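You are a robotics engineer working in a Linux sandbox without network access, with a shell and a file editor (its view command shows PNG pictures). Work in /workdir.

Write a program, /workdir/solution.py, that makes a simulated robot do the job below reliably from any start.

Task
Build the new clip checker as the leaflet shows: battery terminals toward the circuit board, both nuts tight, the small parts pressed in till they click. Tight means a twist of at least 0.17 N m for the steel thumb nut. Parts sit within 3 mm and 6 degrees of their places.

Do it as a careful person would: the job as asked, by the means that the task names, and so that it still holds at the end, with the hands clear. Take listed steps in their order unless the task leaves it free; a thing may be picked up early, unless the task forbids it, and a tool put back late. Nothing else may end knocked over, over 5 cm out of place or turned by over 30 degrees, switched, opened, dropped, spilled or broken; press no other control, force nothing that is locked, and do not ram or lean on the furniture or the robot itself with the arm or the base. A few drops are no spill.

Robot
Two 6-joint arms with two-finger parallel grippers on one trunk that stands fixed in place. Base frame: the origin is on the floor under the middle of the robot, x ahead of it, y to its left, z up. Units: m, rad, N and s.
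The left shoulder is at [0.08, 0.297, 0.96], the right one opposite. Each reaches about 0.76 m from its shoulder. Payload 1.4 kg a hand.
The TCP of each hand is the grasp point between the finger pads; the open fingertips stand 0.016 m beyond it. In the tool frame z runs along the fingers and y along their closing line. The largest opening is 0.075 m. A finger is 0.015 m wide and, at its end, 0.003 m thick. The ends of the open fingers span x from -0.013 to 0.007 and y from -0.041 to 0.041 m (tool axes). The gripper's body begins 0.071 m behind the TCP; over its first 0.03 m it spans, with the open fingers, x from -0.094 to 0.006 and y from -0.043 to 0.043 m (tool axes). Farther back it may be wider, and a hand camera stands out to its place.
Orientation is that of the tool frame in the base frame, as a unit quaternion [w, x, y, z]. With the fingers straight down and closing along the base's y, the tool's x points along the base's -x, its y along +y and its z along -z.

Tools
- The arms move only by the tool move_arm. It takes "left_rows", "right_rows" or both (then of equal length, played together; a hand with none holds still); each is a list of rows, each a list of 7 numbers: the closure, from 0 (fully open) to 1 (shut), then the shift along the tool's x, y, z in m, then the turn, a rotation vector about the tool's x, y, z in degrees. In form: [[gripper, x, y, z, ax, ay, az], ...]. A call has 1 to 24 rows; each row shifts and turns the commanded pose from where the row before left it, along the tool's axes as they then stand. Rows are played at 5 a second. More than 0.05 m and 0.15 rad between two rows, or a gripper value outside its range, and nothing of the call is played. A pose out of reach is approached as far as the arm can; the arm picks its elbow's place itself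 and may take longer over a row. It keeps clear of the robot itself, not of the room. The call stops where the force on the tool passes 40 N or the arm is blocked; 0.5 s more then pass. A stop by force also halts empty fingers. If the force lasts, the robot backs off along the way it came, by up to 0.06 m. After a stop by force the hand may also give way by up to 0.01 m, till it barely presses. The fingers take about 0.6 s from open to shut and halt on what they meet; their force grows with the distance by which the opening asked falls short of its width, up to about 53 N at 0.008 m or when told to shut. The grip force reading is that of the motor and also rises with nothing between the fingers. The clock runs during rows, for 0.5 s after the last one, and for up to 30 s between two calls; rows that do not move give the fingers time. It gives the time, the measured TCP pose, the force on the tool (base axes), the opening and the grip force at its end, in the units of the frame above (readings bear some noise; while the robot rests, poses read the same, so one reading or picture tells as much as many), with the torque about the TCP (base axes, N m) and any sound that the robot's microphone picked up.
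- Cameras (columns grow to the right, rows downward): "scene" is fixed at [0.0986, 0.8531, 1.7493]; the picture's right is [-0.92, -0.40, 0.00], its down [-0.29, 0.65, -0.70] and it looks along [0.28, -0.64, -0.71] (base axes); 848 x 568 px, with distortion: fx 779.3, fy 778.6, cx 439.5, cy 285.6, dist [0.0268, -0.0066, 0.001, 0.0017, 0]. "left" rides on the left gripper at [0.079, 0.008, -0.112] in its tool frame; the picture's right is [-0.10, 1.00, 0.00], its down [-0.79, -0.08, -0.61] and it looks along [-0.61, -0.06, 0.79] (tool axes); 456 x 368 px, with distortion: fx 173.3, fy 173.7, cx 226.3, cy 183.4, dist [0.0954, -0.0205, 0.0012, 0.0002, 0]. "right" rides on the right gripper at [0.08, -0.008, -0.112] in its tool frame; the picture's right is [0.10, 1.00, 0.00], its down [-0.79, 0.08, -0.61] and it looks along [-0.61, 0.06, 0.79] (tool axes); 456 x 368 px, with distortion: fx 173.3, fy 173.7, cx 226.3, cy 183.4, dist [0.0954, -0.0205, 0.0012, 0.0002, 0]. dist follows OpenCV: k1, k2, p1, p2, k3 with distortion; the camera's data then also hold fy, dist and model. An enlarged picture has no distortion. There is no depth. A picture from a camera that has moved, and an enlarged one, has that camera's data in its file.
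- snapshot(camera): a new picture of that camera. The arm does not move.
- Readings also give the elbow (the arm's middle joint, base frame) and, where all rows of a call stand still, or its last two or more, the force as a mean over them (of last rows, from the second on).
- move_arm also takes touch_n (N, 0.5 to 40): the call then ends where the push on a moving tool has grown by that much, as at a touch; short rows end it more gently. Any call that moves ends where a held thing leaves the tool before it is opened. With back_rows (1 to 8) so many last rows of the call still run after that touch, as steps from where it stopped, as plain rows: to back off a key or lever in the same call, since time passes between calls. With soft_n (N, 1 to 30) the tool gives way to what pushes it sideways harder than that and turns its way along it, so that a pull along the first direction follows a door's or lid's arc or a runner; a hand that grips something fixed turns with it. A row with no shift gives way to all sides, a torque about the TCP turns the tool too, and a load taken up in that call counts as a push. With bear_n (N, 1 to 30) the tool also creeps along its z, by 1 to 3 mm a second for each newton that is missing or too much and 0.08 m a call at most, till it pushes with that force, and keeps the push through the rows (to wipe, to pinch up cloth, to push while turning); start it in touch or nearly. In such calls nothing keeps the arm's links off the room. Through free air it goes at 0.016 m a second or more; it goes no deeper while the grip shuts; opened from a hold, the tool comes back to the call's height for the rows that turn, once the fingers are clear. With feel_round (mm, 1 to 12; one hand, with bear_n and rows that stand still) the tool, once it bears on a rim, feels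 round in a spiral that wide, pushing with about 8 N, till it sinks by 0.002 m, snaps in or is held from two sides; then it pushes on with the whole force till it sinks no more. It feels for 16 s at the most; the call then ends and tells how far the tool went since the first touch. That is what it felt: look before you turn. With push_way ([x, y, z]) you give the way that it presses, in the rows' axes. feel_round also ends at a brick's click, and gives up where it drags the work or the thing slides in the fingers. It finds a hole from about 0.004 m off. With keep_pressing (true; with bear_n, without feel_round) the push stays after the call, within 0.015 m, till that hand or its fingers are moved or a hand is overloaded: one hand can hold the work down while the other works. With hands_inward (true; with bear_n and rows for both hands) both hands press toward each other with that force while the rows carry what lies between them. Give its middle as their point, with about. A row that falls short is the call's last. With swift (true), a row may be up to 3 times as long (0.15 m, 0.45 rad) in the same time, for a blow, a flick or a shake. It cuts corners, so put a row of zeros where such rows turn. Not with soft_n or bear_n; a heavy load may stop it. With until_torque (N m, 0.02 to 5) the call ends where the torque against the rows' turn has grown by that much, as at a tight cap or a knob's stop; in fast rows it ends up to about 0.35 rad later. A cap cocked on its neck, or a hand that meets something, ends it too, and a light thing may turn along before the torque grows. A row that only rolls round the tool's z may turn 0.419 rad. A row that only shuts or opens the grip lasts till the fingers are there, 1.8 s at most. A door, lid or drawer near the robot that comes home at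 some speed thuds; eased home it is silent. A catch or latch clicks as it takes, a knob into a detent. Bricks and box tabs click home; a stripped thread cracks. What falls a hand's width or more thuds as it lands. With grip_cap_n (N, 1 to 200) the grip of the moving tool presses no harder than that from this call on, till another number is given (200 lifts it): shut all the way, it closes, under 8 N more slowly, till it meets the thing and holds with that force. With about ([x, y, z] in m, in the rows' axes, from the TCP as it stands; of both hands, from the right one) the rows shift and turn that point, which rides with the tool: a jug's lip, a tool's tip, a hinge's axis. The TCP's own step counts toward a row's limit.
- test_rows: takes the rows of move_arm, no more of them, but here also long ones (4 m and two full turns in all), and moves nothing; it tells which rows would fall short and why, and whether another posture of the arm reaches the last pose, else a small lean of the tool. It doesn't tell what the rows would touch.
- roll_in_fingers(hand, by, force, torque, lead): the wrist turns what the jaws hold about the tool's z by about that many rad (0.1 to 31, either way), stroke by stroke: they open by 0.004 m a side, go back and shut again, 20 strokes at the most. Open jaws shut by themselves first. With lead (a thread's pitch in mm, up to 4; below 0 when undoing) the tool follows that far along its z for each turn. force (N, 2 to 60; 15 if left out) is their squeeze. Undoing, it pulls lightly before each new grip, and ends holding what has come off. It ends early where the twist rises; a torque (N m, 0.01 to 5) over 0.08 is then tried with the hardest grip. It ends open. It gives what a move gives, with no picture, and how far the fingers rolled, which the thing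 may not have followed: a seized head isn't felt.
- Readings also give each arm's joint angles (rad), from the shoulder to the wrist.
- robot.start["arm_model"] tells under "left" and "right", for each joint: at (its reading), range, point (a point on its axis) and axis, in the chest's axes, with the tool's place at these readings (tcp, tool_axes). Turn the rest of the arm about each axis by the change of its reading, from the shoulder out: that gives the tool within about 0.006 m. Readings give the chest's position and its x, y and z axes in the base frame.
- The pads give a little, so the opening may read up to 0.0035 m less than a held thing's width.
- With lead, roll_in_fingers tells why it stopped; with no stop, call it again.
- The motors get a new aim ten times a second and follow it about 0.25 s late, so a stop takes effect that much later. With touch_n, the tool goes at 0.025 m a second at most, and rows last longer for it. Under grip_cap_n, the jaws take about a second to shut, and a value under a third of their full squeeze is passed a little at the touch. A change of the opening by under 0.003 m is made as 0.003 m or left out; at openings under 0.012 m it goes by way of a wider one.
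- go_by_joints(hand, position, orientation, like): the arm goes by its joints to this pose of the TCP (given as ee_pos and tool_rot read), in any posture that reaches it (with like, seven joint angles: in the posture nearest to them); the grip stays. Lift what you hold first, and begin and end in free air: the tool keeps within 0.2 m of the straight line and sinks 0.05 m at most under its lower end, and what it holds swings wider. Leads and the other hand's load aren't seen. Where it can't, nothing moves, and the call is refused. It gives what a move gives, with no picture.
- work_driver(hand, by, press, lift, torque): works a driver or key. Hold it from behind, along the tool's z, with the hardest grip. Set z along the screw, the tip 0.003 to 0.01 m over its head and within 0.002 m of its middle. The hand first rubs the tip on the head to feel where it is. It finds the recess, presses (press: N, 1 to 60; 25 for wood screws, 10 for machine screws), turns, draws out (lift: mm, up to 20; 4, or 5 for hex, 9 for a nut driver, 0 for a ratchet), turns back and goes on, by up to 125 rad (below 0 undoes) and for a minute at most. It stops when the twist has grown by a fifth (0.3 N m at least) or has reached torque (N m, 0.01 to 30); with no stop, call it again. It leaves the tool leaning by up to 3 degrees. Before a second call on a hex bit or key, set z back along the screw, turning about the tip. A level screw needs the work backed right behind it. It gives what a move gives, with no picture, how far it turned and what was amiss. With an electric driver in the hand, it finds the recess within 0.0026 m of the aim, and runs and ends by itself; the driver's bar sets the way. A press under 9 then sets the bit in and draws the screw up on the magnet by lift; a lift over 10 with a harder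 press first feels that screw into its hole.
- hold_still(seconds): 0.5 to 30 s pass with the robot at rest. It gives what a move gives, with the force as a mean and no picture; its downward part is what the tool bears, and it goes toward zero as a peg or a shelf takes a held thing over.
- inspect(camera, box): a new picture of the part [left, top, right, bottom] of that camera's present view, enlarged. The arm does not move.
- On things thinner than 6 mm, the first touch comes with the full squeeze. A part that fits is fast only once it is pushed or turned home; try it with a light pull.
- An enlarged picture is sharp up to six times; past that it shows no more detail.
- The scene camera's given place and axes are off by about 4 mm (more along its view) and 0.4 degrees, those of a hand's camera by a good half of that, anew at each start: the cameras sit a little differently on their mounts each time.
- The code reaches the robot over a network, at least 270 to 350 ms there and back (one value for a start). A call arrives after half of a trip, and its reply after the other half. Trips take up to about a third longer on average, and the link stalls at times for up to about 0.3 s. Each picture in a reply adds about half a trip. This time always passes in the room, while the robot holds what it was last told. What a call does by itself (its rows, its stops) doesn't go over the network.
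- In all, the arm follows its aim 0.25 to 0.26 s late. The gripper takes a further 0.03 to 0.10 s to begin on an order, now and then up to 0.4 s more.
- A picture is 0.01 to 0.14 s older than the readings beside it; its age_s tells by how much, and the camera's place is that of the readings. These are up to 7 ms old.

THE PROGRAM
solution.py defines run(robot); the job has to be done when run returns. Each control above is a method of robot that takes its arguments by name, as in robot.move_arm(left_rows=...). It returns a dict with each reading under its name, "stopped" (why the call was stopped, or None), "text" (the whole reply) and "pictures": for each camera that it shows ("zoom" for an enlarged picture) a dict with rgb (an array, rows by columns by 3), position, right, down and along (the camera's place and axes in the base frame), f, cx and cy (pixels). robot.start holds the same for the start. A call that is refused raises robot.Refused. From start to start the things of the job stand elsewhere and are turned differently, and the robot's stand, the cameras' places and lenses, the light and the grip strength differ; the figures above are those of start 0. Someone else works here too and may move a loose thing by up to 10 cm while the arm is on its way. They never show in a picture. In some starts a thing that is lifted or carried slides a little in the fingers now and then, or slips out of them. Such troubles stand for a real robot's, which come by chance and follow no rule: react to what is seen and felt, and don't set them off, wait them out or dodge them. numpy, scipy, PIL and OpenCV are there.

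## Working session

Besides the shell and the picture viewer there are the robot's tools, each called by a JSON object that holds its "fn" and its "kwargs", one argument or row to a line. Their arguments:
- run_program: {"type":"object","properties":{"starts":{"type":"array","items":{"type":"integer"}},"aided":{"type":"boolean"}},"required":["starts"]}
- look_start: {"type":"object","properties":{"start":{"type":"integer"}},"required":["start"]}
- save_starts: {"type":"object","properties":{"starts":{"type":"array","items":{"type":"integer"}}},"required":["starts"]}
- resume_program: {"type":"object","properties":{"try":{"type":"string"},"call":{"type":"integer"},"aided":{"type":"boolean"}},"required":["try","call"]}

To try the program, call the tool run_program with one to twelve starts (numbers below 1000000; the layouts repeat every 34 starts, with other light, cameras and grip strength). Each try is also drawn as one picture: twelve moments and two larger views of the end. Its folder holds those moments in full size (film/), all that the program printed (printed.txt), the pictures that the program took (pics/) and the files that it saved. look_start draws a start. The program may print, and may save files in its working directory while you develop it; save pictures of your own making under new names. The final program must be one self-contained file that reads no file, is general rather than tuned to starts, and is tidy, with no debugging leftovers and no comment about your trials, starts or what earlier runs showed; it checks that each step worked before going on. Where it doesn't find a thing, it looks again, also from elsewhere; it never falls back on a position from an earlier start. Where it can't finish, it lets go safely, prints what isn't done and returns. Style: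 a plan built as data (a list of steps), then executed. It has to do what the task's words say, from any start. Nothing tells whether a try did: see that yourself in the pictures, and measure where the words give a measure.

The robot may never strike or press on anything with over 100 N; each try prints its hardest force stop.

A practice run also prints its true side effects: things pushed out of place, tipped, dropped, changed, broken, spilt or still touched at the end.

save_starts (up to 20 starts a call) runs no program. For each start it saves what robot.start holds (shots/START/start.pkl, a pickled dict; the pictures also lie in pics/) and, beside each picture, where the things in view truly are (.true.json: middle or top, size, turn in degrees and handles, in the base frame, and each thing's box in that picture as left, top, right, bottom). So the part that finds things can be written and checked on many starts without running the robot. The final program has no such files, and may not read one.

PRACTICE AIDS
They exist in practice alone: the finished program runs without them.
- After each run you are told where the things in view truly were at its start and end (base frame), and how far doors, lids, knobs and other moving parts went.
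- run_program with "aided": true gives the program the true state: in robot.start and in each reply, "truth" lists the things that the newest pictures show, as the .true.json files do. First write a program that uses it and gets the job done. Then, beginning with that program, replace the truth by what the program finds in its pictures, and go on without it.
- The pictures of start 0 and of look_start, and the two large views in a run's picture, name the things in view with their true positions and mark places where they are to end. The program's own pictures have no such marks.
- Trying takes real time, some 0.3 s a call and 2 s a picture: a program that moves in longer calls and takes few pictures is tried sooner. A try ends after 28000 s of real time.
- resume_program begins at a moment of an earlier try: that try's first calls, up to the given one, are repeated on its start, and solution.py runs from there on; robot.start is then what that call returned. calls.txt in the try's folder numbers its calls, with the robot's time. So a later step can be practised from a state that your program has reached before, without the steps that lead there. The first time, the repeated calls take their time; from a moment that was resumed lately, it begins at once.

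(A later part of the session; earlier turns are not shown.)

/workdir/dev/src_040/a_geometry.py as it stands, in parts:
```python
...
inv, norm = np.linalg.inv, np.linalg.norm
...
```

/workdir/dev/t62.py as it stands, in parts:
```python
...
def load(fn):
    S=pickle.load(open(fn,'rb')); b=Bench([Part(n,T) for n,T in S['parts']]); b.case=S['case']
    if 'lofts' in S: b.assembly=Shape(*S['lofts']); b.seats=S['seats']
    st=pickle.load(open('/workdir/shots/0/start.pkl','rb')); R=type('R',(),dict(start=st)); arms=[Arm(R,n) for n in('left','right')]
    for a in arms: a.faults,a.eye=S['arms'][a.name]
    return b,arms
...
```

{"fn": "run_program", "kwargs": {
  "starts": [26,27,28,29,30,31]
}}

```text
start 26: the program ran to its end; ended at 4643 s after 2147 calls; force stops 0; side effects: none; picture: runs/041_start26/film.png
truly, at the start (base frame, m): ballast block middle [0.527, -0.183, 0.758], turned -86.0 degrees; block battery middle [0.457, -0.183, 0.758], turned -95.0 degrees; circuit board middle [0.497, -0.108, 0.759], turned -90.0 degrees; checker panel middle [0.472, 0.213, 0.757], turned 0.0 degrees; plug-in relay middle [0.59, 0.054, 0.749], turned 99.0 degrees; buzzer middle [0.412, -0.174, 0.758], turned -143.0 degrees; test nest middle [0.339, -0.051, 0.761], turned 173.0 degrees; rocker unit middle [0.355, 0.058, 0.759], turned -116.0 degrees; test key top middle [0.601, -0.181, 0.748], turned 61.0 degrees; orange lamp lens middle [0.321, 0.034, 0.757], turned -177.0 degrees; green lamp lens middle [0.428, -0.108, 0.757], turned -17.0 degrees; red lamp lens middle [0.556, -0.034, 0.757], turned -33.0 degrees; steel thumb nut middle [0.289, -0.038, 0.757], turned -1.0 degrees; steel thumb nut middle [0.271, 0.112, 0.757], turned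 148.0 degrees; folded blue t-shirt middle [0.397, -0.349, 0.77], turned -89.0 degrees; folded green t-shirt middle [0.403, -0.343, 0.75], turned -91.0 degrees
truly, at the end (base frame, m): ballast block middle [0.483, 0.064, 0.762], turned -90.0 degrees; block battery middle [0.431, 0.064, 0.762], turned -90.0 degrees; circuit board middle [0.458, -0.001, 0.769], turned -90.0 degrees; checker panel middle [0.458, 0.029, 0.795], turned -90.0 degrees; plug-in relay middle [0.479, -0.015, 0.771], turned 90.0 degrees; buzzer middle [0.444, -0.015, 0.77], turned -114.0 degrees; test nest middle [0.476, 0.054, 0.804], turned 91.0 degrees; rocker unit middle [0.421, 0.064, 0.801], turned 90.0 degrees; test key top middle [0.415, 0.01, 0.801], turned 94.0 degrees; orange lamp lens middle [0.498, 0.007, 0.801], turned -103.0 degrees; green lamp lens middle [0.47, 0.007, 0.801], turned -164.0 degrees; red lamp lens middle [0.442, 0.007, 0.801], turned -105.0 degrees; steel thumb nut middle [0.47, -0.04, 0.799], turned -119.0 degrees; steel thumb nut middle [0.47, 0.1, 0.799], turned 121.0 degrees; folded blue t-shirt middle [0.397, -0.349, 0.77], turned -89.0 degrees; folded green t-shirt middle [0.403, -0.343, 0.75], turned -91.0 degrees
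truly, parts that move: sample box right lid wing turns from 90 (shut) to 0 (open) degrees: 0 at the start, 0 to 0 on the way, 0 at the end; sample box lid flap turns from 90 (shut) to 0 (open) degrees: 0 at the start, 0 to 0 on the way, 0 at the end
relay: the fingers do not get round the relay
red lens: moving it out from behind the case
red lens: there is no way to bring the red lens to its place
red lens: moving it out from behind the case
red lens: there is no way to bring the red lens to its place
red lens: moving it out from behind the case
red lens: there is no way to bring the red lens to its place
red lens: moving it out from behind the case
red lens: there is no way to bring the red lens to its place
red lens: moving it out from behind the case
red lens: there is no way to bring the red lens to its place
red lens: moving it out from behind the case
red lens: there is no way to bring the red lens to its place
red lens: moving it out from behind the case
nut: the fingers miss the nut
nest: the nest is not where it was
The clip checker is built.

start 27: the program ran to its end; ended at 2903 s after 1461 calls; force stops 0; side effects: none; picture: runs/041_start27/film.png
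truly, at the start (base frame, m): ballast block middle [0.532, -0.069, 0.754], turned -44.0 degrees; block battery middle [0.441, -0.237, 0.758], turned -5.0 degrees; circuit board middle [0.525, -0.161, 0.757], turned -65.0 degrees; checker panel middle [0.503, 0.16, 0.757], turned 8.0 degrees; plug-in relay middle [0.313, 0.021, 0.759], turned 86.0 degrees; buzzer middle [0.332, -0.186, 0.758], turned -136.0 degrees; test nest middle [0.216, 0.069, 0.761], turned -17.0 degrees; rocker unit middle [0.309, 0.072, 0.759], turned 133.0 degrees; test key top middle [0.406, -0.182, 0.758], turned 153.0 degrees; orange lamp lens middle [0.196, -0.078, 0.747], turned -85.0 degrees; green lamp lens middle [0.265, -0.259, 0.757], turned 156.0 degrees; red lamp lens middle [0.286, -0.153, 0.757], turned 146.0 degrees; steel thumb nut middle [0.247, 0.169, 0.757], turned -179.0 degrees; steel thumb nut middle [0.494, 0.047, 0.757], turned 86.0 degrees; folded blue t-shirt middle [0.347, -0.399, 0.77], turned -89.0 degrees; folded green t-shirt middle [0.353, -0.394, 0.75], turned -91.0 degrees
truly, at the end (base frame, m): block battery middle [0.38, 0.015, 0.762], turned -90.0 degrees; circuit board middle [0.407, -0.05, 0.769], turned -90.0 degrees; checker panel middle [0.407, -0.018, 0.795], turned -90.0 degrees; plug-in relay middle [0.428, -0.064, 0.771], turned 90.0 degrees; buzzer middle [0.393, -0.064, 0.77], turned 136.0 degrees; test nest middle [0.425, 0.007, 0.804], turned -91.0 degrees; rocker unit middle [0.37, 0.017, 0.801], turned 90.0 degrees; test key top middle [0.364, -0.037, 0.801], turned -32.0 degrees; orange lamp lens middle [0.447, -0.041, 0.801], turned -46.0 degrees; green lamp lens middle [0.419, -0.04, 0.801], turned -123.0 degrees; red lamp lens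 middle [0.391, -0.04, 0.801], turned 159.0 degrees; steel thumb nut middle [0.419, -0.089, 0.799], turned 135.0 degrees; steel thumb nut middle [0.419, 0.051, 0.799], turned -13.0 degrees; folded blue t-shirt middle [0.347, -0.399, 0.77], turned -89.0 degrees; folded green t-shirt middle [0.353, -0.394, 0.75], turned -91.0 degrees; orange t-shirt middle [0.361, 0.351, 0.77], its own corners (two of the hem, then the upper outer ends) [[0.307, 0.333, 0.741], [0.319, 0.396, 0.741], [0.348, 0.447, 0.741], [0.407, 0.329, 0.745]], the middle of its top edge [0.35, 0.404, 0.771], 21% lying open
truly, parts that move: sample box lid flap turns from 90 (shut) to 0 (open) degrees: 0 at the start, 0 to 0 on the way, 0 at the end; sample box lid turns from 90 (shut) to 0 (open) degrees: 0 at the start, 0 to 0 on the way, 0 at the end
The clip checker is built.

start 28: the program ran to its end; ended at 7969 s after 3129 calls; force stops 0; side effects: none; picture: runs/041_start28/film.png
truly, at the start (base frame, m): ballast block middle [0.537, -0.042, 0.752], turned -77.0 degrees; block battery middle [0.309, 0.002, 0.758], turned -175.0 degrees; circuit board middle [0.447, -0.108, 0.759], turned -90.0 degrees; checker panel middle [0.385, 0.255, 0.757], turned -1.0 degrees; plug-in relay middle [0.325, -0.179, 0.759], turned 24.0 degrees; buzzer middle [0.495, 0.012, 0.758], turned 93.0 degrees; test nest middle [0.259, -0.172, 0.761], turned -68.0 degrees; rocker unit middle [0.323, 0.124, 0.759], turned -86.0 degrees; test key top middle [0.182, 0.182, 0.749], turned -95.0 degrees; orange lamp lens middle [0.196, 0.122, 0.747], turned -57.0 degrees; green lamp lens middle [0.217, -0.106, 0.757], turned 35.0 degrees; red lamp lens middle [0.508, 0.074, 0.757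], turned -85.0 degrees; steel thumb nut middle [0.251, 0.15, 0.757], turned -143.0 degrees; steel thumb nut middle [0.251, 0.061, 0.757], turned -144.0 degrees; assembly board middle [0.362, 0.03, 0.751], turned -90.0 degrees; checker case middle [0.407, 0.03, 0.777], turned -90.0 degrees
truly, at the end (base frame, m): ballast block middle [0.433, 0.066, 0.758], turned -90.0 degrees; block battery middle [0.363, 0.065, 0.758], turned -96.0 degrees; circuit board middle [0.406, -0.001, 0.759], turned -90.0 degrees; checker panel middle [0.385, 0.255, 0.757], turned -1.0 degrees; plug-in relay middle [0.325, -0.179, 0.759], turned 24.0 degrees; buzzer middle [0.392, -0.015, 0.761], turned 156.0 degrees; test nest middle [0.259, -0.172, 0.761], turned -68.0 degrees; rocker unit middle [0.323, 0.124, 0.759], turned -86.0 degrees; test key top middle [0.182, 0.182, 0.749], turned -95.0 degrees; orange lamp lens middle [0.196, 0.122, 0.747], turned -57.0 degrees; green lamp lens middle [0.217, -0.106, 0.757], turned 35.0 degrees; red lamp lens middle [0.593, 0.115, 0.747], turned -177.0 degrees; steel thumb nut middle [0.251, 0.15, 0.757], turned -143.0 degrees; steel thumb nut middle [0.251, 0.061, 0.757], turned -144.0 degrees; assembly board middle [0.362, 0.03, 0.751], turned -90.0 degrees; checker case middle [0.539, -0.151, 0.775], turned 171.0 degrees
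truly, parts that move: sample box lid flap turns from 90 (shut) to 0 (open) degrees: 0 at the start, 0 to 0 on the way, 0 at the end
ballast: the ballast is not where it was
ballast: the ballast is not where it was
ballast: the ballast is not held as planned
ballast: the ballast is not where it was
ballast: the ballast is not where it was
ballast: the fingers do not get round the ballast
ballast: the ballast is not held as planned
ballast: the fingers do not get round the ballast
ballast: the ballast is not held as planned
ballast: the fingers do not get round the ballast
ballast: the ballast is not held as planned
ballast: the ballast is not held as planned
ballast: the ballast is not held as planned
ballast: the ballast has moved
ballast: the ballast is not held as planned
ballast: the ballast is not where it was
ballast: the ballast has moved
ballast: the fingers do not get round the ballast
ballast: the ballast is not where it was
ballast: the ballast is not held as planned
ballast: the ballast has moved
ballast: the ballast has moved
ballast: the ballast is not held as planned
ballast: the fingers do not get round the ballast
ballast: the right arm was stopped: stopped in row 6 (right hand): the held thing left the tool; the commanded pose is now the measured one
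ballast: the fingers do not get round the ballast
ballast: the ballast is not held as planned
ballast: the ballast has moved
circuit board: the circuit board is not where it was
buzzer: the buzzer does not show where it was put
buzzer: there is no way to bring the buzzer to its place
buzzer: the buzzer is not held as planned
buzzer: the buzzer has moved
buzzer: the buzzer is not held as planned
buzzer: the fingers do not get round the buzzer
buzzer: there is no way to bring the buzzer to its place
Stopped, because no arm can press there. Not fitted: buzzer, relay, panel, nut, nut, key top, rocker, nest, red lens, green lens, orange lens.

start 29: the program ran to its end; ended at 3496 s after 1785 calls; force stops 0; side effects: none; picture: runs/041_start29/film.png
truly, at the start (base frame, m): ballast block middle [0.579, -0.138, 0.748], turned -134.0 degrees; block battery middle [0.314, -0.081, 0.758], turned -51.0 degrees; circuit board middle [0.497, -0.008, 0.759], turned -90.0 degrees; checker panel middle [0.472, 0.313, 0.757], turned 0.0 degrees; plug-in relay middle [0.275, 0.136, 0.759], turned -153.0 degrees; buzzer middle [0.477, -0.067, 0.758], turned -25.0 degrees; test nest middle [0.244, 0.065, 0.756], turned 113.0 degrees; rocker unit middle [0.551, 0.132, 0.759], turned 1.0 degrees; test key top middle [0.599, -0.048, 0.749], turned -90.0 degrees; orange lamp lens middle [0.342, 0.025, 0.757], turned 112.0 degrees; green lamp lens middle [0.365, 0.344, 0.757], turned -92.0 degrees; red lamp lens middle [0.282, 0.02, 0.757], turned -17.0 degrees; steel thumb nut middle [0.364, 0.181, 0.757], turned 74.0 degrees; steel thumb nut middle [0.339, 0.261, 0.757], turned 108.0 degrees; folded blue t-shirt middle [0.397, -0.249, 0.77], turned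 -89.0 degrees; folded green t-shirt middle [0.403, -0.243, 0.75], turned -91.0 degrees
truly, at the end (base frame, m): ballast block middle [0.483, 0.164, 0.762], turned 90.0 degrees; block battery middle [0.431, 0.164, 0.762], turned -90.0 degrees; circuit board middle [0.458, 0.099, 0.769], turned -90.0 degrees; checker panel middle [0.457, 0.129, 0.795], turned -90.0 degrees; plug-in relay middle [0.479, 0.085, 0.771], turned -90.0 degrees; buzzer middle [0.444, 0.085, 0.77], turned -98.0 degrees; test nest middle [0.475, 0.154, 0.804], turned -91.0 degrees; rocker unit middle [0.42, 0.164, 0.801], turned 90.0 degrees; test key top middle [0.414, 0.11, 0.801], turned -96.0 degrees; orange lamp lens middle [0.497, 0.107, 0.801], turned -78.0 degrees; green lamp lens middle [0.469, 0.107, 0.801], turned -43.0 degrees; red lamp lens middle [0.441, 0.107, 0.801], turned 164.0 degrees; steel thumb nut middle [0.47, 0.199, 0.799], turned 85.0 degrees; steel thumb nut middle [0.47, 0.059, 0.799], turned -144.0 degrees; folded blue t-shirt middle [0.397, -0.249, 0.77], turned -89.0 degrees; folded green t-shirt middle [0.403, -0.243, 0.75], turned -91.0 degrees
truly, parts that move: sample box lid flap turns from 90 (shut) to 0 (open) degrees: 0 at the start, 0 to 0 on the way, 0 at the end
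battery: the left arm was stopped: stopped in row 10 (left hand): the held thing left the tool; the commanded pose is now the measured one
nest: the nest does not go into its place
The clip checker is built.

start 30: the program ran to its end; ended at 3346 s after 1296 calls; force stops 0; side effects: none; picture: runs/041_start30/film.png
truly, at the start (base frame, m): ballast block middle [0.666, 0.045, 0.757], turned -69.0 degrees; block battery middle [0.337, 0.004, 0.753], turned -124.0 degrees; circuit board middle [0.597, -0.058, 0.759], turned -90.0 degrees; checker panel middle [0.603, 0.256, 0.757], turned 18.0 degrees; plug-in relay middle [0.396, 0.039, 0.759], turned -78.0 degrees; buzzer middle [0.491, -0.054, 0.758], turned -9.0 degrees; test nest middle [0.378, 0.32, 0.761], turned -81.0 degrees; rocker unit middle [0.546, -0.14, 0.759], turned 175.0 degrees; test key top middle [0.453, -0.058, 0.758], turned -92.0 degrees; orange lamp lens middle [0.409, 0.071, 0.757], turned -105.0 degrees; green lamp lens middle [0.423, 0.108, 0.757], turned -13.0 degrees; red lamp lens middle [0.328, -0.126, 0.747], turned -11.0 degrees; steel thumb nut middle [0.383, 0.118, 0.757], turned 73.0 degrees; steel thumb nut middle [0.444, 0.362, 0.747], turned -113.0 degrees; folded blue t-shirt middle [0.497, -0.299, 0.77], turned -89.0 degrees; orange t-shirt middle [0.511, 0.451, 0.77], its own corners (two of the hem, then the upper outer ends) [[0.457, 0.433, 0.741], [0.469, 0.496, 0.741], [0.498, 0.547, 0.741], [0.557, 0.429, 0.745]], the middle of its top edge [0.5, 0.504, 0.771], 21% lying open
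truly, at the end (base frame, m): ballast block middle [0.666, 0.045, 0.757], turned -69.0 degrees; block battery middle [0.531, 0.114, 0.762], turned -90.0 degrees; circuit board middle [0.597, -0.058, 0.759], turned -90.0 degrees; checker panel middle [0.603, 0.256, 0.757], turned 18.0 degrees; plug-in relay middle [0.396, 0.039, 0.759], turned -78.0 degrees; buzzer middle [0.491, -0.054, 0.758], turned -9.0 degrees; test nest middle [0.378, 0.32, 0.761], turned -81.0 degrees; rocker unit middle [0.546, -0.14, 0.759], turned 175.0 degrees; test key top middle [0.453, -0.058, 0.758], turned -92.0 degrees; orange lamp lens middle [0.409, 0.071, 0.757], turned -105.0 degrees; green lamp lens middle [0.423, 0.108, 0.757], turned -13.0 degrees; red lamp lens middle [0.328, -0.126, 0.747], turned -11.0 degrees; steel thumb nut middle [0.383, 0.118, 0.757], turned 73.0 degrees; steel thumb nut middle [0.444, 0.362, 0.747], turned -113.0 degrees; folded blue t-shirt middle [0.497, -0.299, 0.77], turned -89.0 degrees; orange t-shirt middle [0.511, 0.451, 0.77], its own corners (two of the hem, then the upper outer ends) [[0.457, 0.433, 0.741], [0.469, 0.496, 0.741], [0.498, 0.547, 0.741], [0.557, 0.429, 0.745]], the middle of its top edge [0.5, 0.504, 0.771], 21% lying open
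truly, parts that move: sample box right lid wing turns from 90 (shut) to 0 (open) degrees: 0 at the start, 0 to 0 on the way, 0 at the end; sample box lid flap turns from 90 (shut) to 0 (open) degrees: 0 at the start, 0 to 0 on the way, 0 at the end
ballast: there is no way to bring the ballast to its place
ballast: there is no way to bring the ballast to its place
ballast: there is no way to bring the ballast to its place
ballast: there is no way to bring the ballast to its place
ballast: there is no way to bring the ballast to its place
ballast: there is no way to bring the ballast to its place
ballast: there is no way to bring the ballast to its place
ballast: there is no way to bring the ballast to its place
ballast: there is no way to bring the ballast to its place
ballast: there is no way to bring the ballast to its place
ballast: there is no way to bring the ballast to its place
ballast: there is no way to bring the ballast to its place
ballast: there is no way to bring the ballast to its place
ballast: there is no way to bring the ballast to its place
ballast: there is no way to bring the ballast to its place
ballast: there is no way to bring the ballast to its place
ballast: there is no way to bring the ballast to its place
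ballast: there is no way to bring the ballast to its place
ballast: there is no way to bring the ballast to its place
ballast: there is no way to bring the ballast to its place
ballast: there is no way to bring the ballast to its place
Stopped, because the ballast is out of reach. Not fitted: ballast, circuit board, buzzer, relay, panel, nut, nut, key top, rocker, nest, red lens, green lens, orange lens.

start 31: the program ran to its end; ended at 3279 s after 1219 calls; force stops 0; side effects: none; picture: runs/041_start31/film.png
truly, at the start (base frame, m): ballast block middle [0.541, -0.251, 0.758], turned 168.0 degrees; block battery middle [0.73, 0.016, 0.752], turned -86.0 degrees; circuit board middle [0.647, -0.158, 0.759], turned -90.0 degrees; checker panel middle [0.582, 0.18, 0.757], turned 74.0 degrees; plug-in relay middle [0.416, -0.112, 0.759], turned 34.0 degrees; buzzer middle [0.47, -0.181, 0.758], turned 17.0 degrees; test nest middle [0.424, 0.249, 0.756], turned -50.0 degrees; rocker unit middle [0.469, 0.047, 0.759], turned 0.0 degrees; test key top middle [0.621, -0.239, 0.758], turned 163.0 degrees; orange lamp lens middle [0.456, -0.072, 0.757], turned 79.0 degrees; green lamp lens middle [0.505, -0.072, 0.757], turned -165.0 degrees; red lamp lens middle [0.394, -0.023, 0.747], turned 50.0 degrees; steel thumb nut middle [0.465, -0.026, 0.757], turned -49.0 degrees; steel thumb nut middle [0.526, -0.138, 0.757], turned 74.0 degrees; folded blue t-shirt middle [0.547, -0.399, 0.77], turned -89.0 degrees; assembly board middle [0.562, -0.02, 0.751], turned -90.0 degrees
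truly, at the end (base frame, m): ballast block middle [0.541, -0.251, 0.758], turned 168.0 degrees; block battery middle [0.73, 0.016, 0.752], turned -86.0 degrees; circuit board middle [0.647, -0.158, 0.759], turned -90.0 degrees; checker panel middle [0.582, 0.18, 0.757], turned 74.0 degrees; plug-in relay middle [0.416, -0.112, 0.759], turned 34.0 degrees; buzzer middle [0.47, -0.181, 0.758], turned 17.0 degrees; test nest middle [0.424, 0.249, 0.756], turned -50.0 degrees; rocker unit middle [0.469, 0.047, 0.759], turned 0.0 degrees; test key top middle [0.621, -0.239, 0.758], turned 163.0 degrees; orange lamp lens middle [0.456, -0.072, 0.757], turned 79.0 degrees; green lamp lens middle [0.505, -0.072, 0.757], turned -165.0 degrees; red lamp lens middle [0.394, -0.023, 0.747], turned 50.0 degrees; steel thumb nut middle [0.465, -0.026, 0.757], turned -49.0 degrees; steel thumb nut middle [0.526, -0.138, 0.757], turned 74.0 degrees; folded blue t-shirt middle [0.547, -0.399, 0.77], turned -89.0 degrees; assembly board middle [0.562, -0.02, 0.751], turned -90.0 degrees
truly, parts that move: sample box lid flap turns from 90 (shut) to 0 (open) degrees: 0 at the start, 0 to 0 on the way, 0 at the end; sample box lid turns from 90 (shut) to 0 (open) degrees: 0 at the start, 0 to 0 on the way, 0 at the end
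battery: there is no way to bring the battery to its place
battery: there is no way to bring the battery to its place
battery: there is no way to bring the battery to its place
battery: there is no way to bring the battery to its place
battery: there is no way to bring the battery to its place
battery: there is no way to bring the battery to its place
battery: there is no way to bring the battery to its place
battery: there is no way to bring the battery to its place
battery: there is no way to bring the battery to its place
battery: there is no way to bring the battery to its place
battery: there is no way to bring the battery to its place
battery: there is no way to bring the battery to its place
battery: there is no way to bring the battery to its place
battery: there is no way to bring the battery to its place
battery: there is no way to bring the battery to its place
battery: there is no way to bring the battery to its place
battery: there is no way to bring the battery to its place
battery: there is no way to bring the battery to its place
battery: there is no way to bring the battery to its place
battery: there is no way to bring the battery to its place
battery: there is no way to bring the battery to its place
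Stopped, because the battery is out of reach. Not fitted: battery, ballast, circuit board, buzzer, relay, panel, nut, nut, key top, rocker, nest, red lens, green lens, orange lens.
```

```bash
cd /workdir/runs/041_start28; python3 - <<'E'
import cv2,glob,numpy as np,json,re,os
L=[l.split() for l in open('calls.txt')]; t={int(l[0]):float(l[1]) for l in L}
fs=sorted(glob.glob('pics/*_zoom.png'),key=lambda f:int(re.findall(r'\d+',f)[0])); n=[int(re.findall(r'\d+',f)[0]) for f in fs]
def aim(f):
    j=json.load(open(f[:-3]+'json')); d=np.array(j['along'])*j['f']+np.array(j['right'])*(228-j['cx'])+np.array(j['down'])*(184-j['cy']); p=np.array(j['position']); return p+d*(0.76-p[2])/d[2],j['f']
sel=[k for k in range(len(fs)) if n[k]>100 and aim(fs[k])[1]>560 and (np.linalg.norm(aim(fs[k])[0][:2]-(0.52,-0.04))<0.09 or n[k]>300)][:48]
ims=[]
for k in sel:
    im=cv2.resize(cv2.imread(fs[k]),(200,160)); cv2.putText(im,f'{n[k]} {t.get(n[k],0):.0f}s',(3,16),0,0.5,(0,255,255),2); ims.append(im)
ims+=[ims[0]*0]*(-len(ims)%8)
cv2.imwrite('/workdir/dev/v.png',np.vstack([np.hstack(ims[i:i+8]) for i in range(0,len(ims),8)]))
E
```

```text
(no output)
```

View /workdir/dev/v.png

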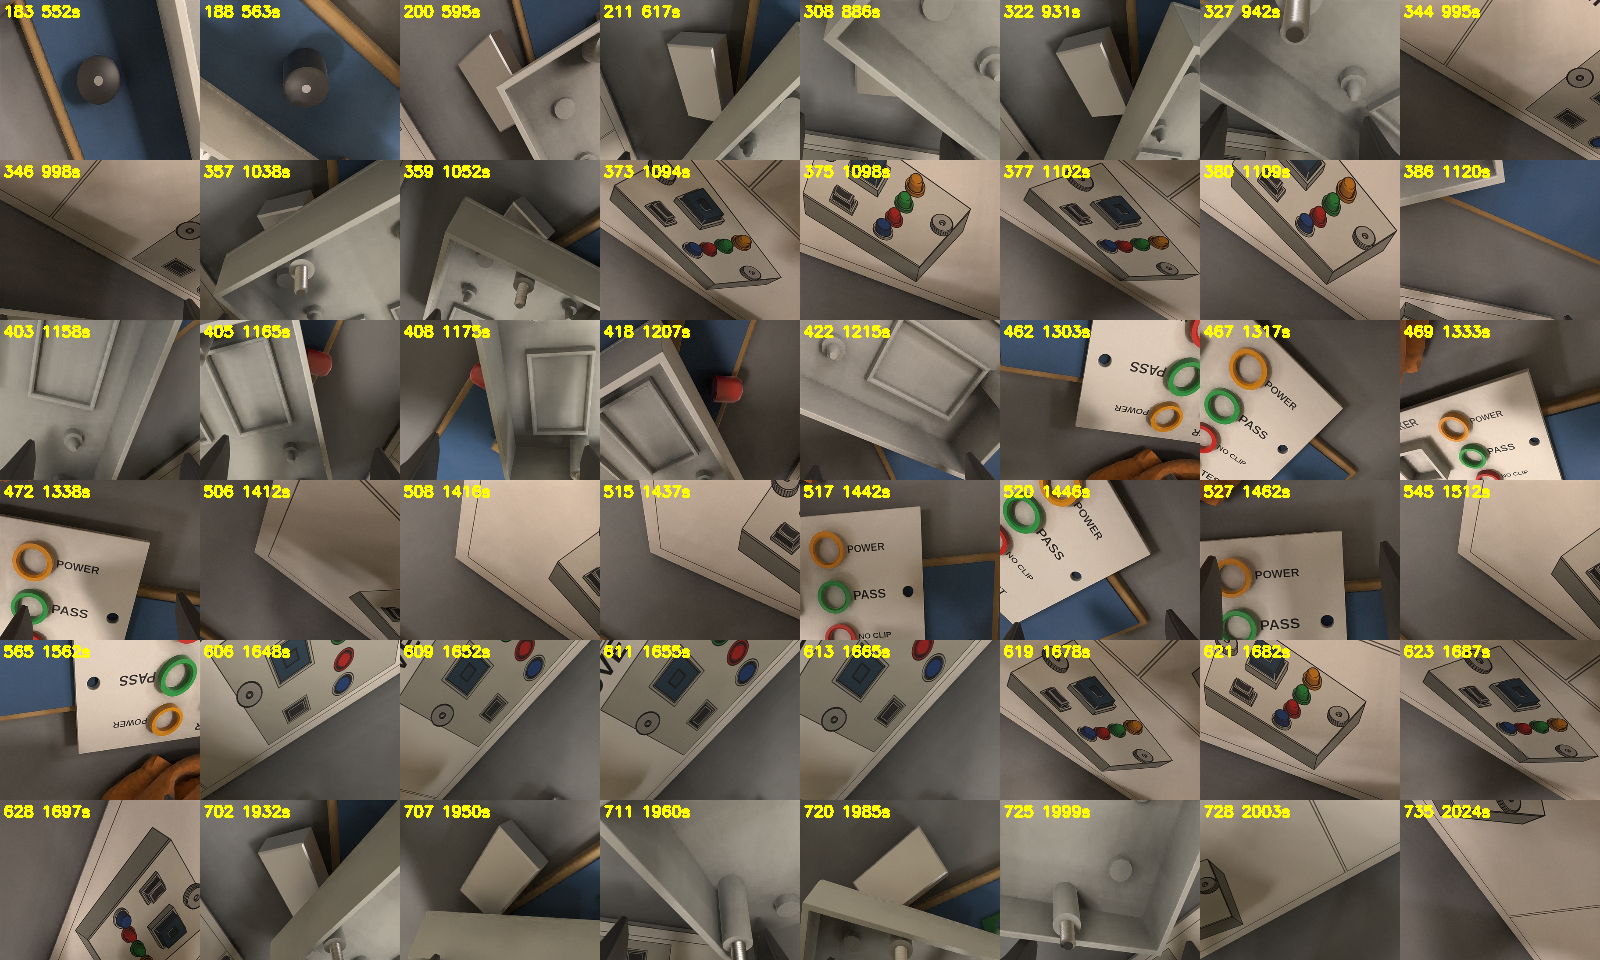

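View /workdir/runs/041_start28/film.png

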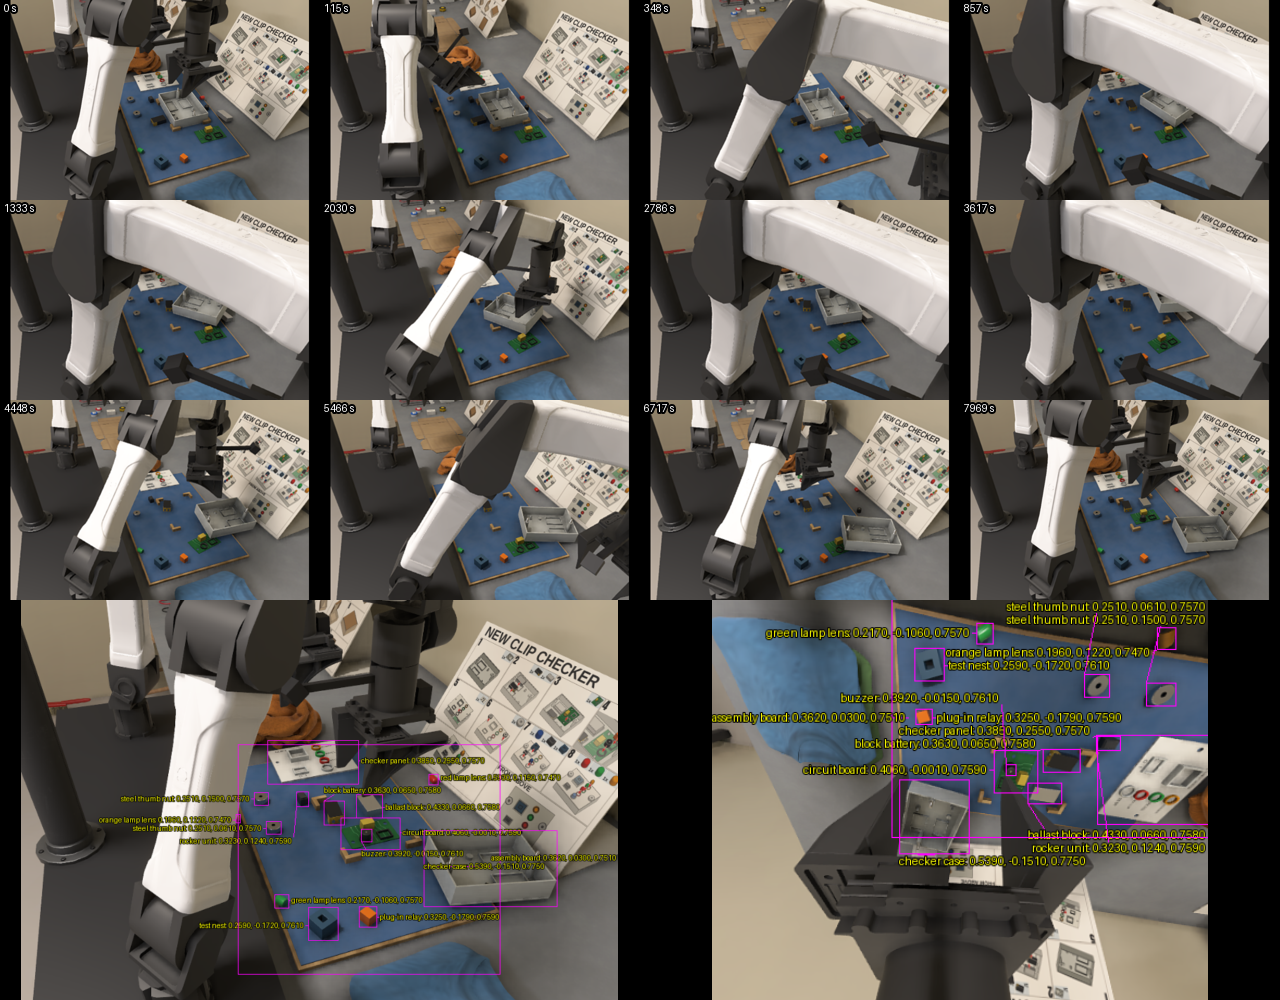

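{"fn": "save_starts", "kwargs": {
  "starts": [28,30,31]
}}

```text
shots/28: start.pkl, pics/000_scene.true.json, pics/000_right.true.json, pics/000_left.true.json
shots/30: start.pkl, pics/000_scene.true.json, pics/000_right.true.json, pics/000_left.true.json
shots/31: start.pkl, pics/000_scene.true.json, pics/000_right.true.json, pics/000_left.true.json
```

```bash
cd /workdir/runs/041_start28; python3 - <<'E'
import cv2,glob,numpy as np,json,re,os
L=[l.split() for l in open('calls.txt')]; t={int(l[0]):float(l[1]) for l in L}
print([' '.join(l) for l in L[178:203]])
fs=sorted(glob.glob('pics/*_zoom.png'),key=lambda f:int(re.findall(r'\d+',f)[0])); n=[int(re.findall(r'\d+',f)[0]) for f in fs]
sel=[k for k in range(len(fs)) if 176<n[k]<216][:12]; ims=[]
for k in sel:
    im=cv2.resize(cv2.imread(fs[k]),(300,240)); cv2.putText(im,f'{n[k]}',(3,16),0,0.5,(0,255,255),2); ims.append(im); j=json.load(open(fs[k][:-3]+'json')); print(n[k],j['position'],j['along'],j['down'])
ims+=[ims[0]*0]*(-len(ims)%4)
F=sorted(glob.glob('film/*')); print(F[:5])
big=np.hstack([cv2.resize(cv2.imread(f)[int(0.25*cv2.imread(f).shape[0]):int(0.85*cv2.imread(f).shape[0]),int(0.3*cv2.imread(f).shape[1]):int(0.9*cv2.imread(f).shape[1])],(600,400)) for f in (F[2],F[3])])
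cv2.imwrite('/workdir/dev/v.png',np.vstack([np.hstack(ims[i:i+4]) for i in range(0,len(ims),4)]+[big]))
for s,nm in ((30,'ballast'),(31,'battery')):
    print({str(t) for f in glob.glob(f'/workdir/shots/{s}/pics/*scene.true.json') for t in (lambda d:d if isinstance(d,list) else d['things'])(json.load(open(f))) if nm in t['name'] or 'case' in t['name']})
E
cat /workdir/dev/src/f_moving*
```

```text
['179 537.6 s inspect', '180 542.5 s move_arm', '181 543.0 s inspect', '182 549.0 s move_arm', '183 551.9 s move_arm', '184 552.3 s inspect', '185 557.5 s move_arm', '186 557.8 s inspect', '187 563.0 s move_arm', '188 563.3 s inspect', '189 567.6 s move_arm', '190 568.0 s inspect', '191 574.0 s move_arm', '192 576.5 s move_arm', '193 576.9 s inspect', '194 583.8 s move_arm', '195 585.4 s move_arm', '196 585.8 s inspect', '197 588.8 s move_arm', '198 591.5 s move_arm', '199 592.5 s move_arm', '200 595.0 s move_arm', '201 598.1 s move_arm', '202 598.4 s inspect', '203 601.1 s move_arm']
178 [0.2057, -0.0195, 0.8995] [0.7412, 0.4724, -0.4771] [0.6268, -0.2321, 0.7439]
183 [0.4916, 0.0015, 0.9266] [0.203, 0.5491, -0.8107] [0.328, 0.742, 0.5847]
188 [0.5614, 0.0611, 0.9147] [-0.561, -0.4148, -0.7164] [-0.5526, -0.4568, 0.6971]
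193 [0.3239, 0.004, 0.948] [-0.0641, -0.5019, -0.8625] [-0.1126, -0.8552, 0.506]
195 [0.2687, -0.0883, 0.9057] [0.5385, 0.6741, -0.5056] [0.5486, 0.1748, 0.8176]
200 [0.4954, -0.0491, 0.9267] [0.3532, 0.4979, -0.792] [0.2091, 0.7831, 0.5857]
205 [0.5962, 0.0643, 0.8819] [-0.664, -0.6669, -0.3382] [-0.4936, 0.0513, 0.8681]
211 [0.4967, -0.1356, 0.9015] [0.1614, 0.8721, -0.4619] [-0.2286, 0.4884, 0.8421]
215 [0.1969, -0.1026, 0.9207] [0.2698, 0.553, -0.7883] [0.3585, 0.7021, 0.6153]
['film/00_0s.png', 'film/01_115s.png', 'film/02_348s.png', 'film/03_857s.png', 'film/04_1333s.png']
{"{'name': 'ballast block', 'centre': [0.666, 0.045, 0.757], 'size': [0.05, 0.03, 0.016], 'yaw': -69.0, 'tilt': 22, 'foot_top_z': [0.741, 0.773], 'box': [588, 289, 629, 330]}"}
{"{'name': 'block battery', 'centre': [0.73, 0.016, 0.752], 'size': [0.049, 0.026, 0.017], 'yaw': -86.0, 'tilt': 22, 'foot_top_z': [0.74, 0.765], 'box': [258, 294, 287, 327]}"}
# ---------------------------------------------------------------- Moving about and taking pictures

def leaning(heading, pitch, sideways=0.0):
    """The tool's axes with its back toward heading and its fingers leaning that way by pitch (degrees)."""
    return rot(2, heading * DEG) @ rot(1, -pitch * DEG) @ rot(0, sideways * DEG) @ DOWN


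VIEW_GRID = grid(np.arange(0, 360, 15), np.arange(-40, 46, 12), [-24, -12, 0, 12, 24])
VIEW_AXES = leaning(*VIEW_GRID.T)


class Mover:
    """Moves one arm at a time over the bench, while the other one waits at the side."""

    def __init__(self, robot, bench):
        self.robot, self.bench = robot, bench
        self.arms = [Arm(robot, name) for name in ('left', 'right')]
        self.active = None

    @staticmethod
    def waiting_joints(arm):
        return inverse(arm.side, pose(leaning(50 * arm.side, 0), (0.22, 0.55 * arm.side, 1.0)))

    def activate(self, arm):
        """Makes this arm, or none, the only one over the bench."""
        if self.active not in (None, arm):
            self.travel(self.active, self.waiting_joints(self.active))
        self.active = arm

    def travel(self, arm, goal, load=None, margin=12 * MM):
        """Goes to the joint angles goal, over whatever is in the way. load is a part and its pose in the tool."""
        self.activate(arm)
        relief = self.bench.relief(load and load[0])
        if not arm.in_step:
            arm.sweep(np.r_[[arm.joints], arm.lifted(arm.pose[None], 0.03)])
            arm.jump(arm.joints)

        def room(tools):
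            gaps = [*relief.room(arm, tools, max(arm.opening, 0), relief.safe)]
            if load:
                gaps.append(relief.gap(relief.safe, tools @ load[1], load[0].kind.shape.bulk))
            return np.min(gaps, 0)

        along = np.linspace(0, 1, int(abs(goal - arm.joints) @ (0.5, 0.4, 0.4, 0.25, 0.2, 0.12) / (7 * MM)) + 3)
        line = arm.joints + along[:, None] * (goal - arm.joints)
        tools = arm.true_pose(line)
        lack, way = margin - room(tools), line
        for extra in np.arange(0, 0.1, 0.015) if lack.max() > 0 else ():
            first = max(lack[0], 0) + np.arange(0, 0.25, 0.005)
            last = np.maximum(((lack[1:] - first[:, None] * (1 - along[1:])) / along[1:]).max(1), 0)
            k = np.argmin(first + last)
            way = arm.lifted(tools, first[k] + (last[k] - first[k]) * along + extra)
            if room(arm.true_pose(way)).min() > 0.6 * margin:
                break
        else:
            if lack.max() > 0:
                raise Trouble(f'no free way for the {arm.name} arm')
        for stretch in (np.array([line[0], way[0]]), way, np.array([way[-1], goal])):
            if np.ptp(stretch, axis=0).max() > 0.003:
                arm.sweep(stretch)
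        if arm.astray:
            arm.in_step = False
            arm.jump(goal)

    def viewpoints(self, arm, relief, point, distance, toward, aims):
        """Joint angles that show a point from a direction near toward, and their costs; the best come first."""
        rays = np.c_[-np.sin(np.array(aims) * DEG), np.zeros(len(aims)), np.cos(np.array(aims) * DEG)]
        axes = np.repeat(VIEW_AXES, len(aims), 0)
        back = -np.einsum('nij,nj->ni', axes, np.tile(rays, (len(VIEW_AXES), 1)))
        tools = pose(axes, point + distance * back - axes @ arm.eye[:3, 3])
        q = arm.rough_joints(tools)
        cost = (np.arccos(np.clip(back @ toward, -1, 1)) / (12 * DEG)) ** 2 + 0.5 * abs(q - arm.joints).sum(1)
        cost += 2 * (1 + axes[:, 2, 2]) + 4 * np.maximum(0.8 - q[:, 2], 0)
        order = np.nonzero(arm.leeway(tools) > 0.06)[0]
        order = order[np.argsort(cost[order])][:400]
        order = order[np.min(relief.room(arm, tools[order], WIDEST, relief.safe), 0) > 13 * MM]
        sight = point + np.arange(0.015, distance, 0.004)[:, None] * back[order, None]
        for layer, fine in ((relief.wide, 10), (relief.exact, 30)):
            cost[order] += fine * (sight[..., 2] < relief.height(layer, sight)).any(1)
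        order = order[np.argsort(cost[order])]
        return arm.joints_for(tools[order]), cost[order]

    def view(self, point, radius, distance, toward=UP, part=None):
        """Takes a picture of a point, or of the part there, from the best place that an arm can reach."""
        relief, options = self.bench.relief(part, point), []
        for arm, farther in itertools.product(self.arms, (0, 0.04, 0.1)):
            q, cost = self.viewpoints(arm, relief, point, distance + farther, toward, (6, 13, 20))
            if len(q):
                options.append((cost[0] + 50 * farther + (arm is not self.active) - 8 * point[1] * arm.side, arm, q[0]))
        if not options:
            raise Trouble('no arm can look there')
        _, arm, q = min(options, key=lambda option: option[0])
        self.travel(arm, q)
        arm.open_to(WIDEST)
        return self.picture(arm, point, radius, self.bench.things(part))

    @staticmethod
    def picture(arm, point, radius, screens):
        """A picture that knows what the fingers and the screens, each a shape and its pose, hide in it."""
        picture = arm.picture(point, radius)
        near = [(shape, T) for shape, T in screens if norm(T[:3, 3] - point) < 0.06 + shape.radius + radius]
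        picture.hide_behind(near + [(fingers(arm.opening), arm.pose)])
        return picture
```

View /workdir/dev/v.png

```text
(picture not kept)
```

```bash
cd /workdir/dev; python3 build.py lib >/dev/null; cp solution_040.py ../solution.py; sed -n '/^FINGER/,$p' src/b_shapes.py; grep -n "def leaning" -A6 src/*; python3 - <<'E'
import cv2,glob,numpy as np,json,re
ims=[]
for s,xy in ((30,(0.666,0.045)),(31,(0.73,0.016))):
    fs=sorted(glob.glob(f'/workdir/runs/041_start{s}/pics/*_zoom.png'),key=lambda f:int(re.findall(r'\d+',f)[0])); got=[]
    for f in fs:
        j=json.load(open(f[:-3]+'json')); d=np.array(j['along'])*j['f']+np.array(j['right'])*(228-j['cx'])+np.array(j['down'])*(184-j['cy']); p=np.array(j['position']); a=p+d*(0.76-p[2])/d[2]
        if np.linalg.norm(a[:2]-xy)<0.05: got.append(f)
    ims.append(np.hstack([cv2.resize(cv2.imread(f),(340,274)) for f in (got[:3]+[f'/workdir/runs/041_start{s}/pics/000_scene.png'])]))
cv2.imwrite('/workdir/dev/w.png',np.vstack(ims))
E
```

```text
FINGER = np.array([[-62, -94, 8, 3.3, 27.5], [-48, -64, 7.7, 2.6, 21.8], [-33, -46.5, 7.4, 1.9, 15.7],
                   [-11, -28.2, 7, 0.75, 7.4], [16, -5.5, 6.5, 0.15, 3]])
FINGERTIP, WIDEST = 16 * MM, 75 * MM


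def fingers(opening):
    lofts = []
    for side in (-1, 1):
        rings = [boxed(front - back, outer - inner, [(0, z)], (front + back) / 2,
                       side * (opening / MM + inner + outer) / 2)[0] for z, back, front, inner, outer in FINGER]
        lofts.append(np.array(rings + [np.tile(rings[-1].mean(0), (4, 1))]))
    return Shape(*lofts)


@lru_cache(None)
def hand_points(opening):
    """Points on the fingers' ends, and on the rest of the hand with its camera, for an opening in whole mm."""
    def section(z, count):
        back, front, inner, outer = (np.interp(z, FINGER[:, 0], column) for column in FINGER.T[1:])
        y = opening / 2 + np.array([inner, outer])
        return grid(np.linspace(back, front, count), np.r_[y, -y], [z])

    ends = [section(z, 5 + (16 - z) // 4) for z in (16, 13, 10, 6, 2, -3, -8, -14)]
    rest = [section(z, 9) for z in (-22, -30, -38, -46, -54, -62)]
    rest.append(grid(np.linspace(-94, 6, 10), np.linspace(-1, 1, 9) * max(43, opening / 2 + 28), [-66, -90]))
    rest.append(grid([68, 84, 100], [-22, -8, 8, 22], [-98, -130]))
    rest.append(grid([-90, -74, -44, -14, 14, 40], [-28, 0, 28], [-112]))
    return np.concatenate(ends) * MM, np.concatenate(rest) * MM
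src/f_moving.py:3:def leaning(heading, pitch, sideways=0.0):
src/f_moving.py-4-    """The tool's axes with its back toward heading and its fingers leaning that way by pitch (degrees)."""
src/f_moving.py-5-    return rot(2, heading * DEG) @ rot(1, -pitch * DEG) @ rot(0, sideways * DEG) @ DOWN
src/f_moving.py-6-
src/f_moving.py-7-
src/f_moving.py-8-VIEW_GRID = grid(np.arange(0, 360, 15), np.arange(-40, 46, 12), [-24, -12, 0, 12, 24])
src/f_moving.py-9-VIEW_AXES = leaning(*VIEW_GRID.T)
```

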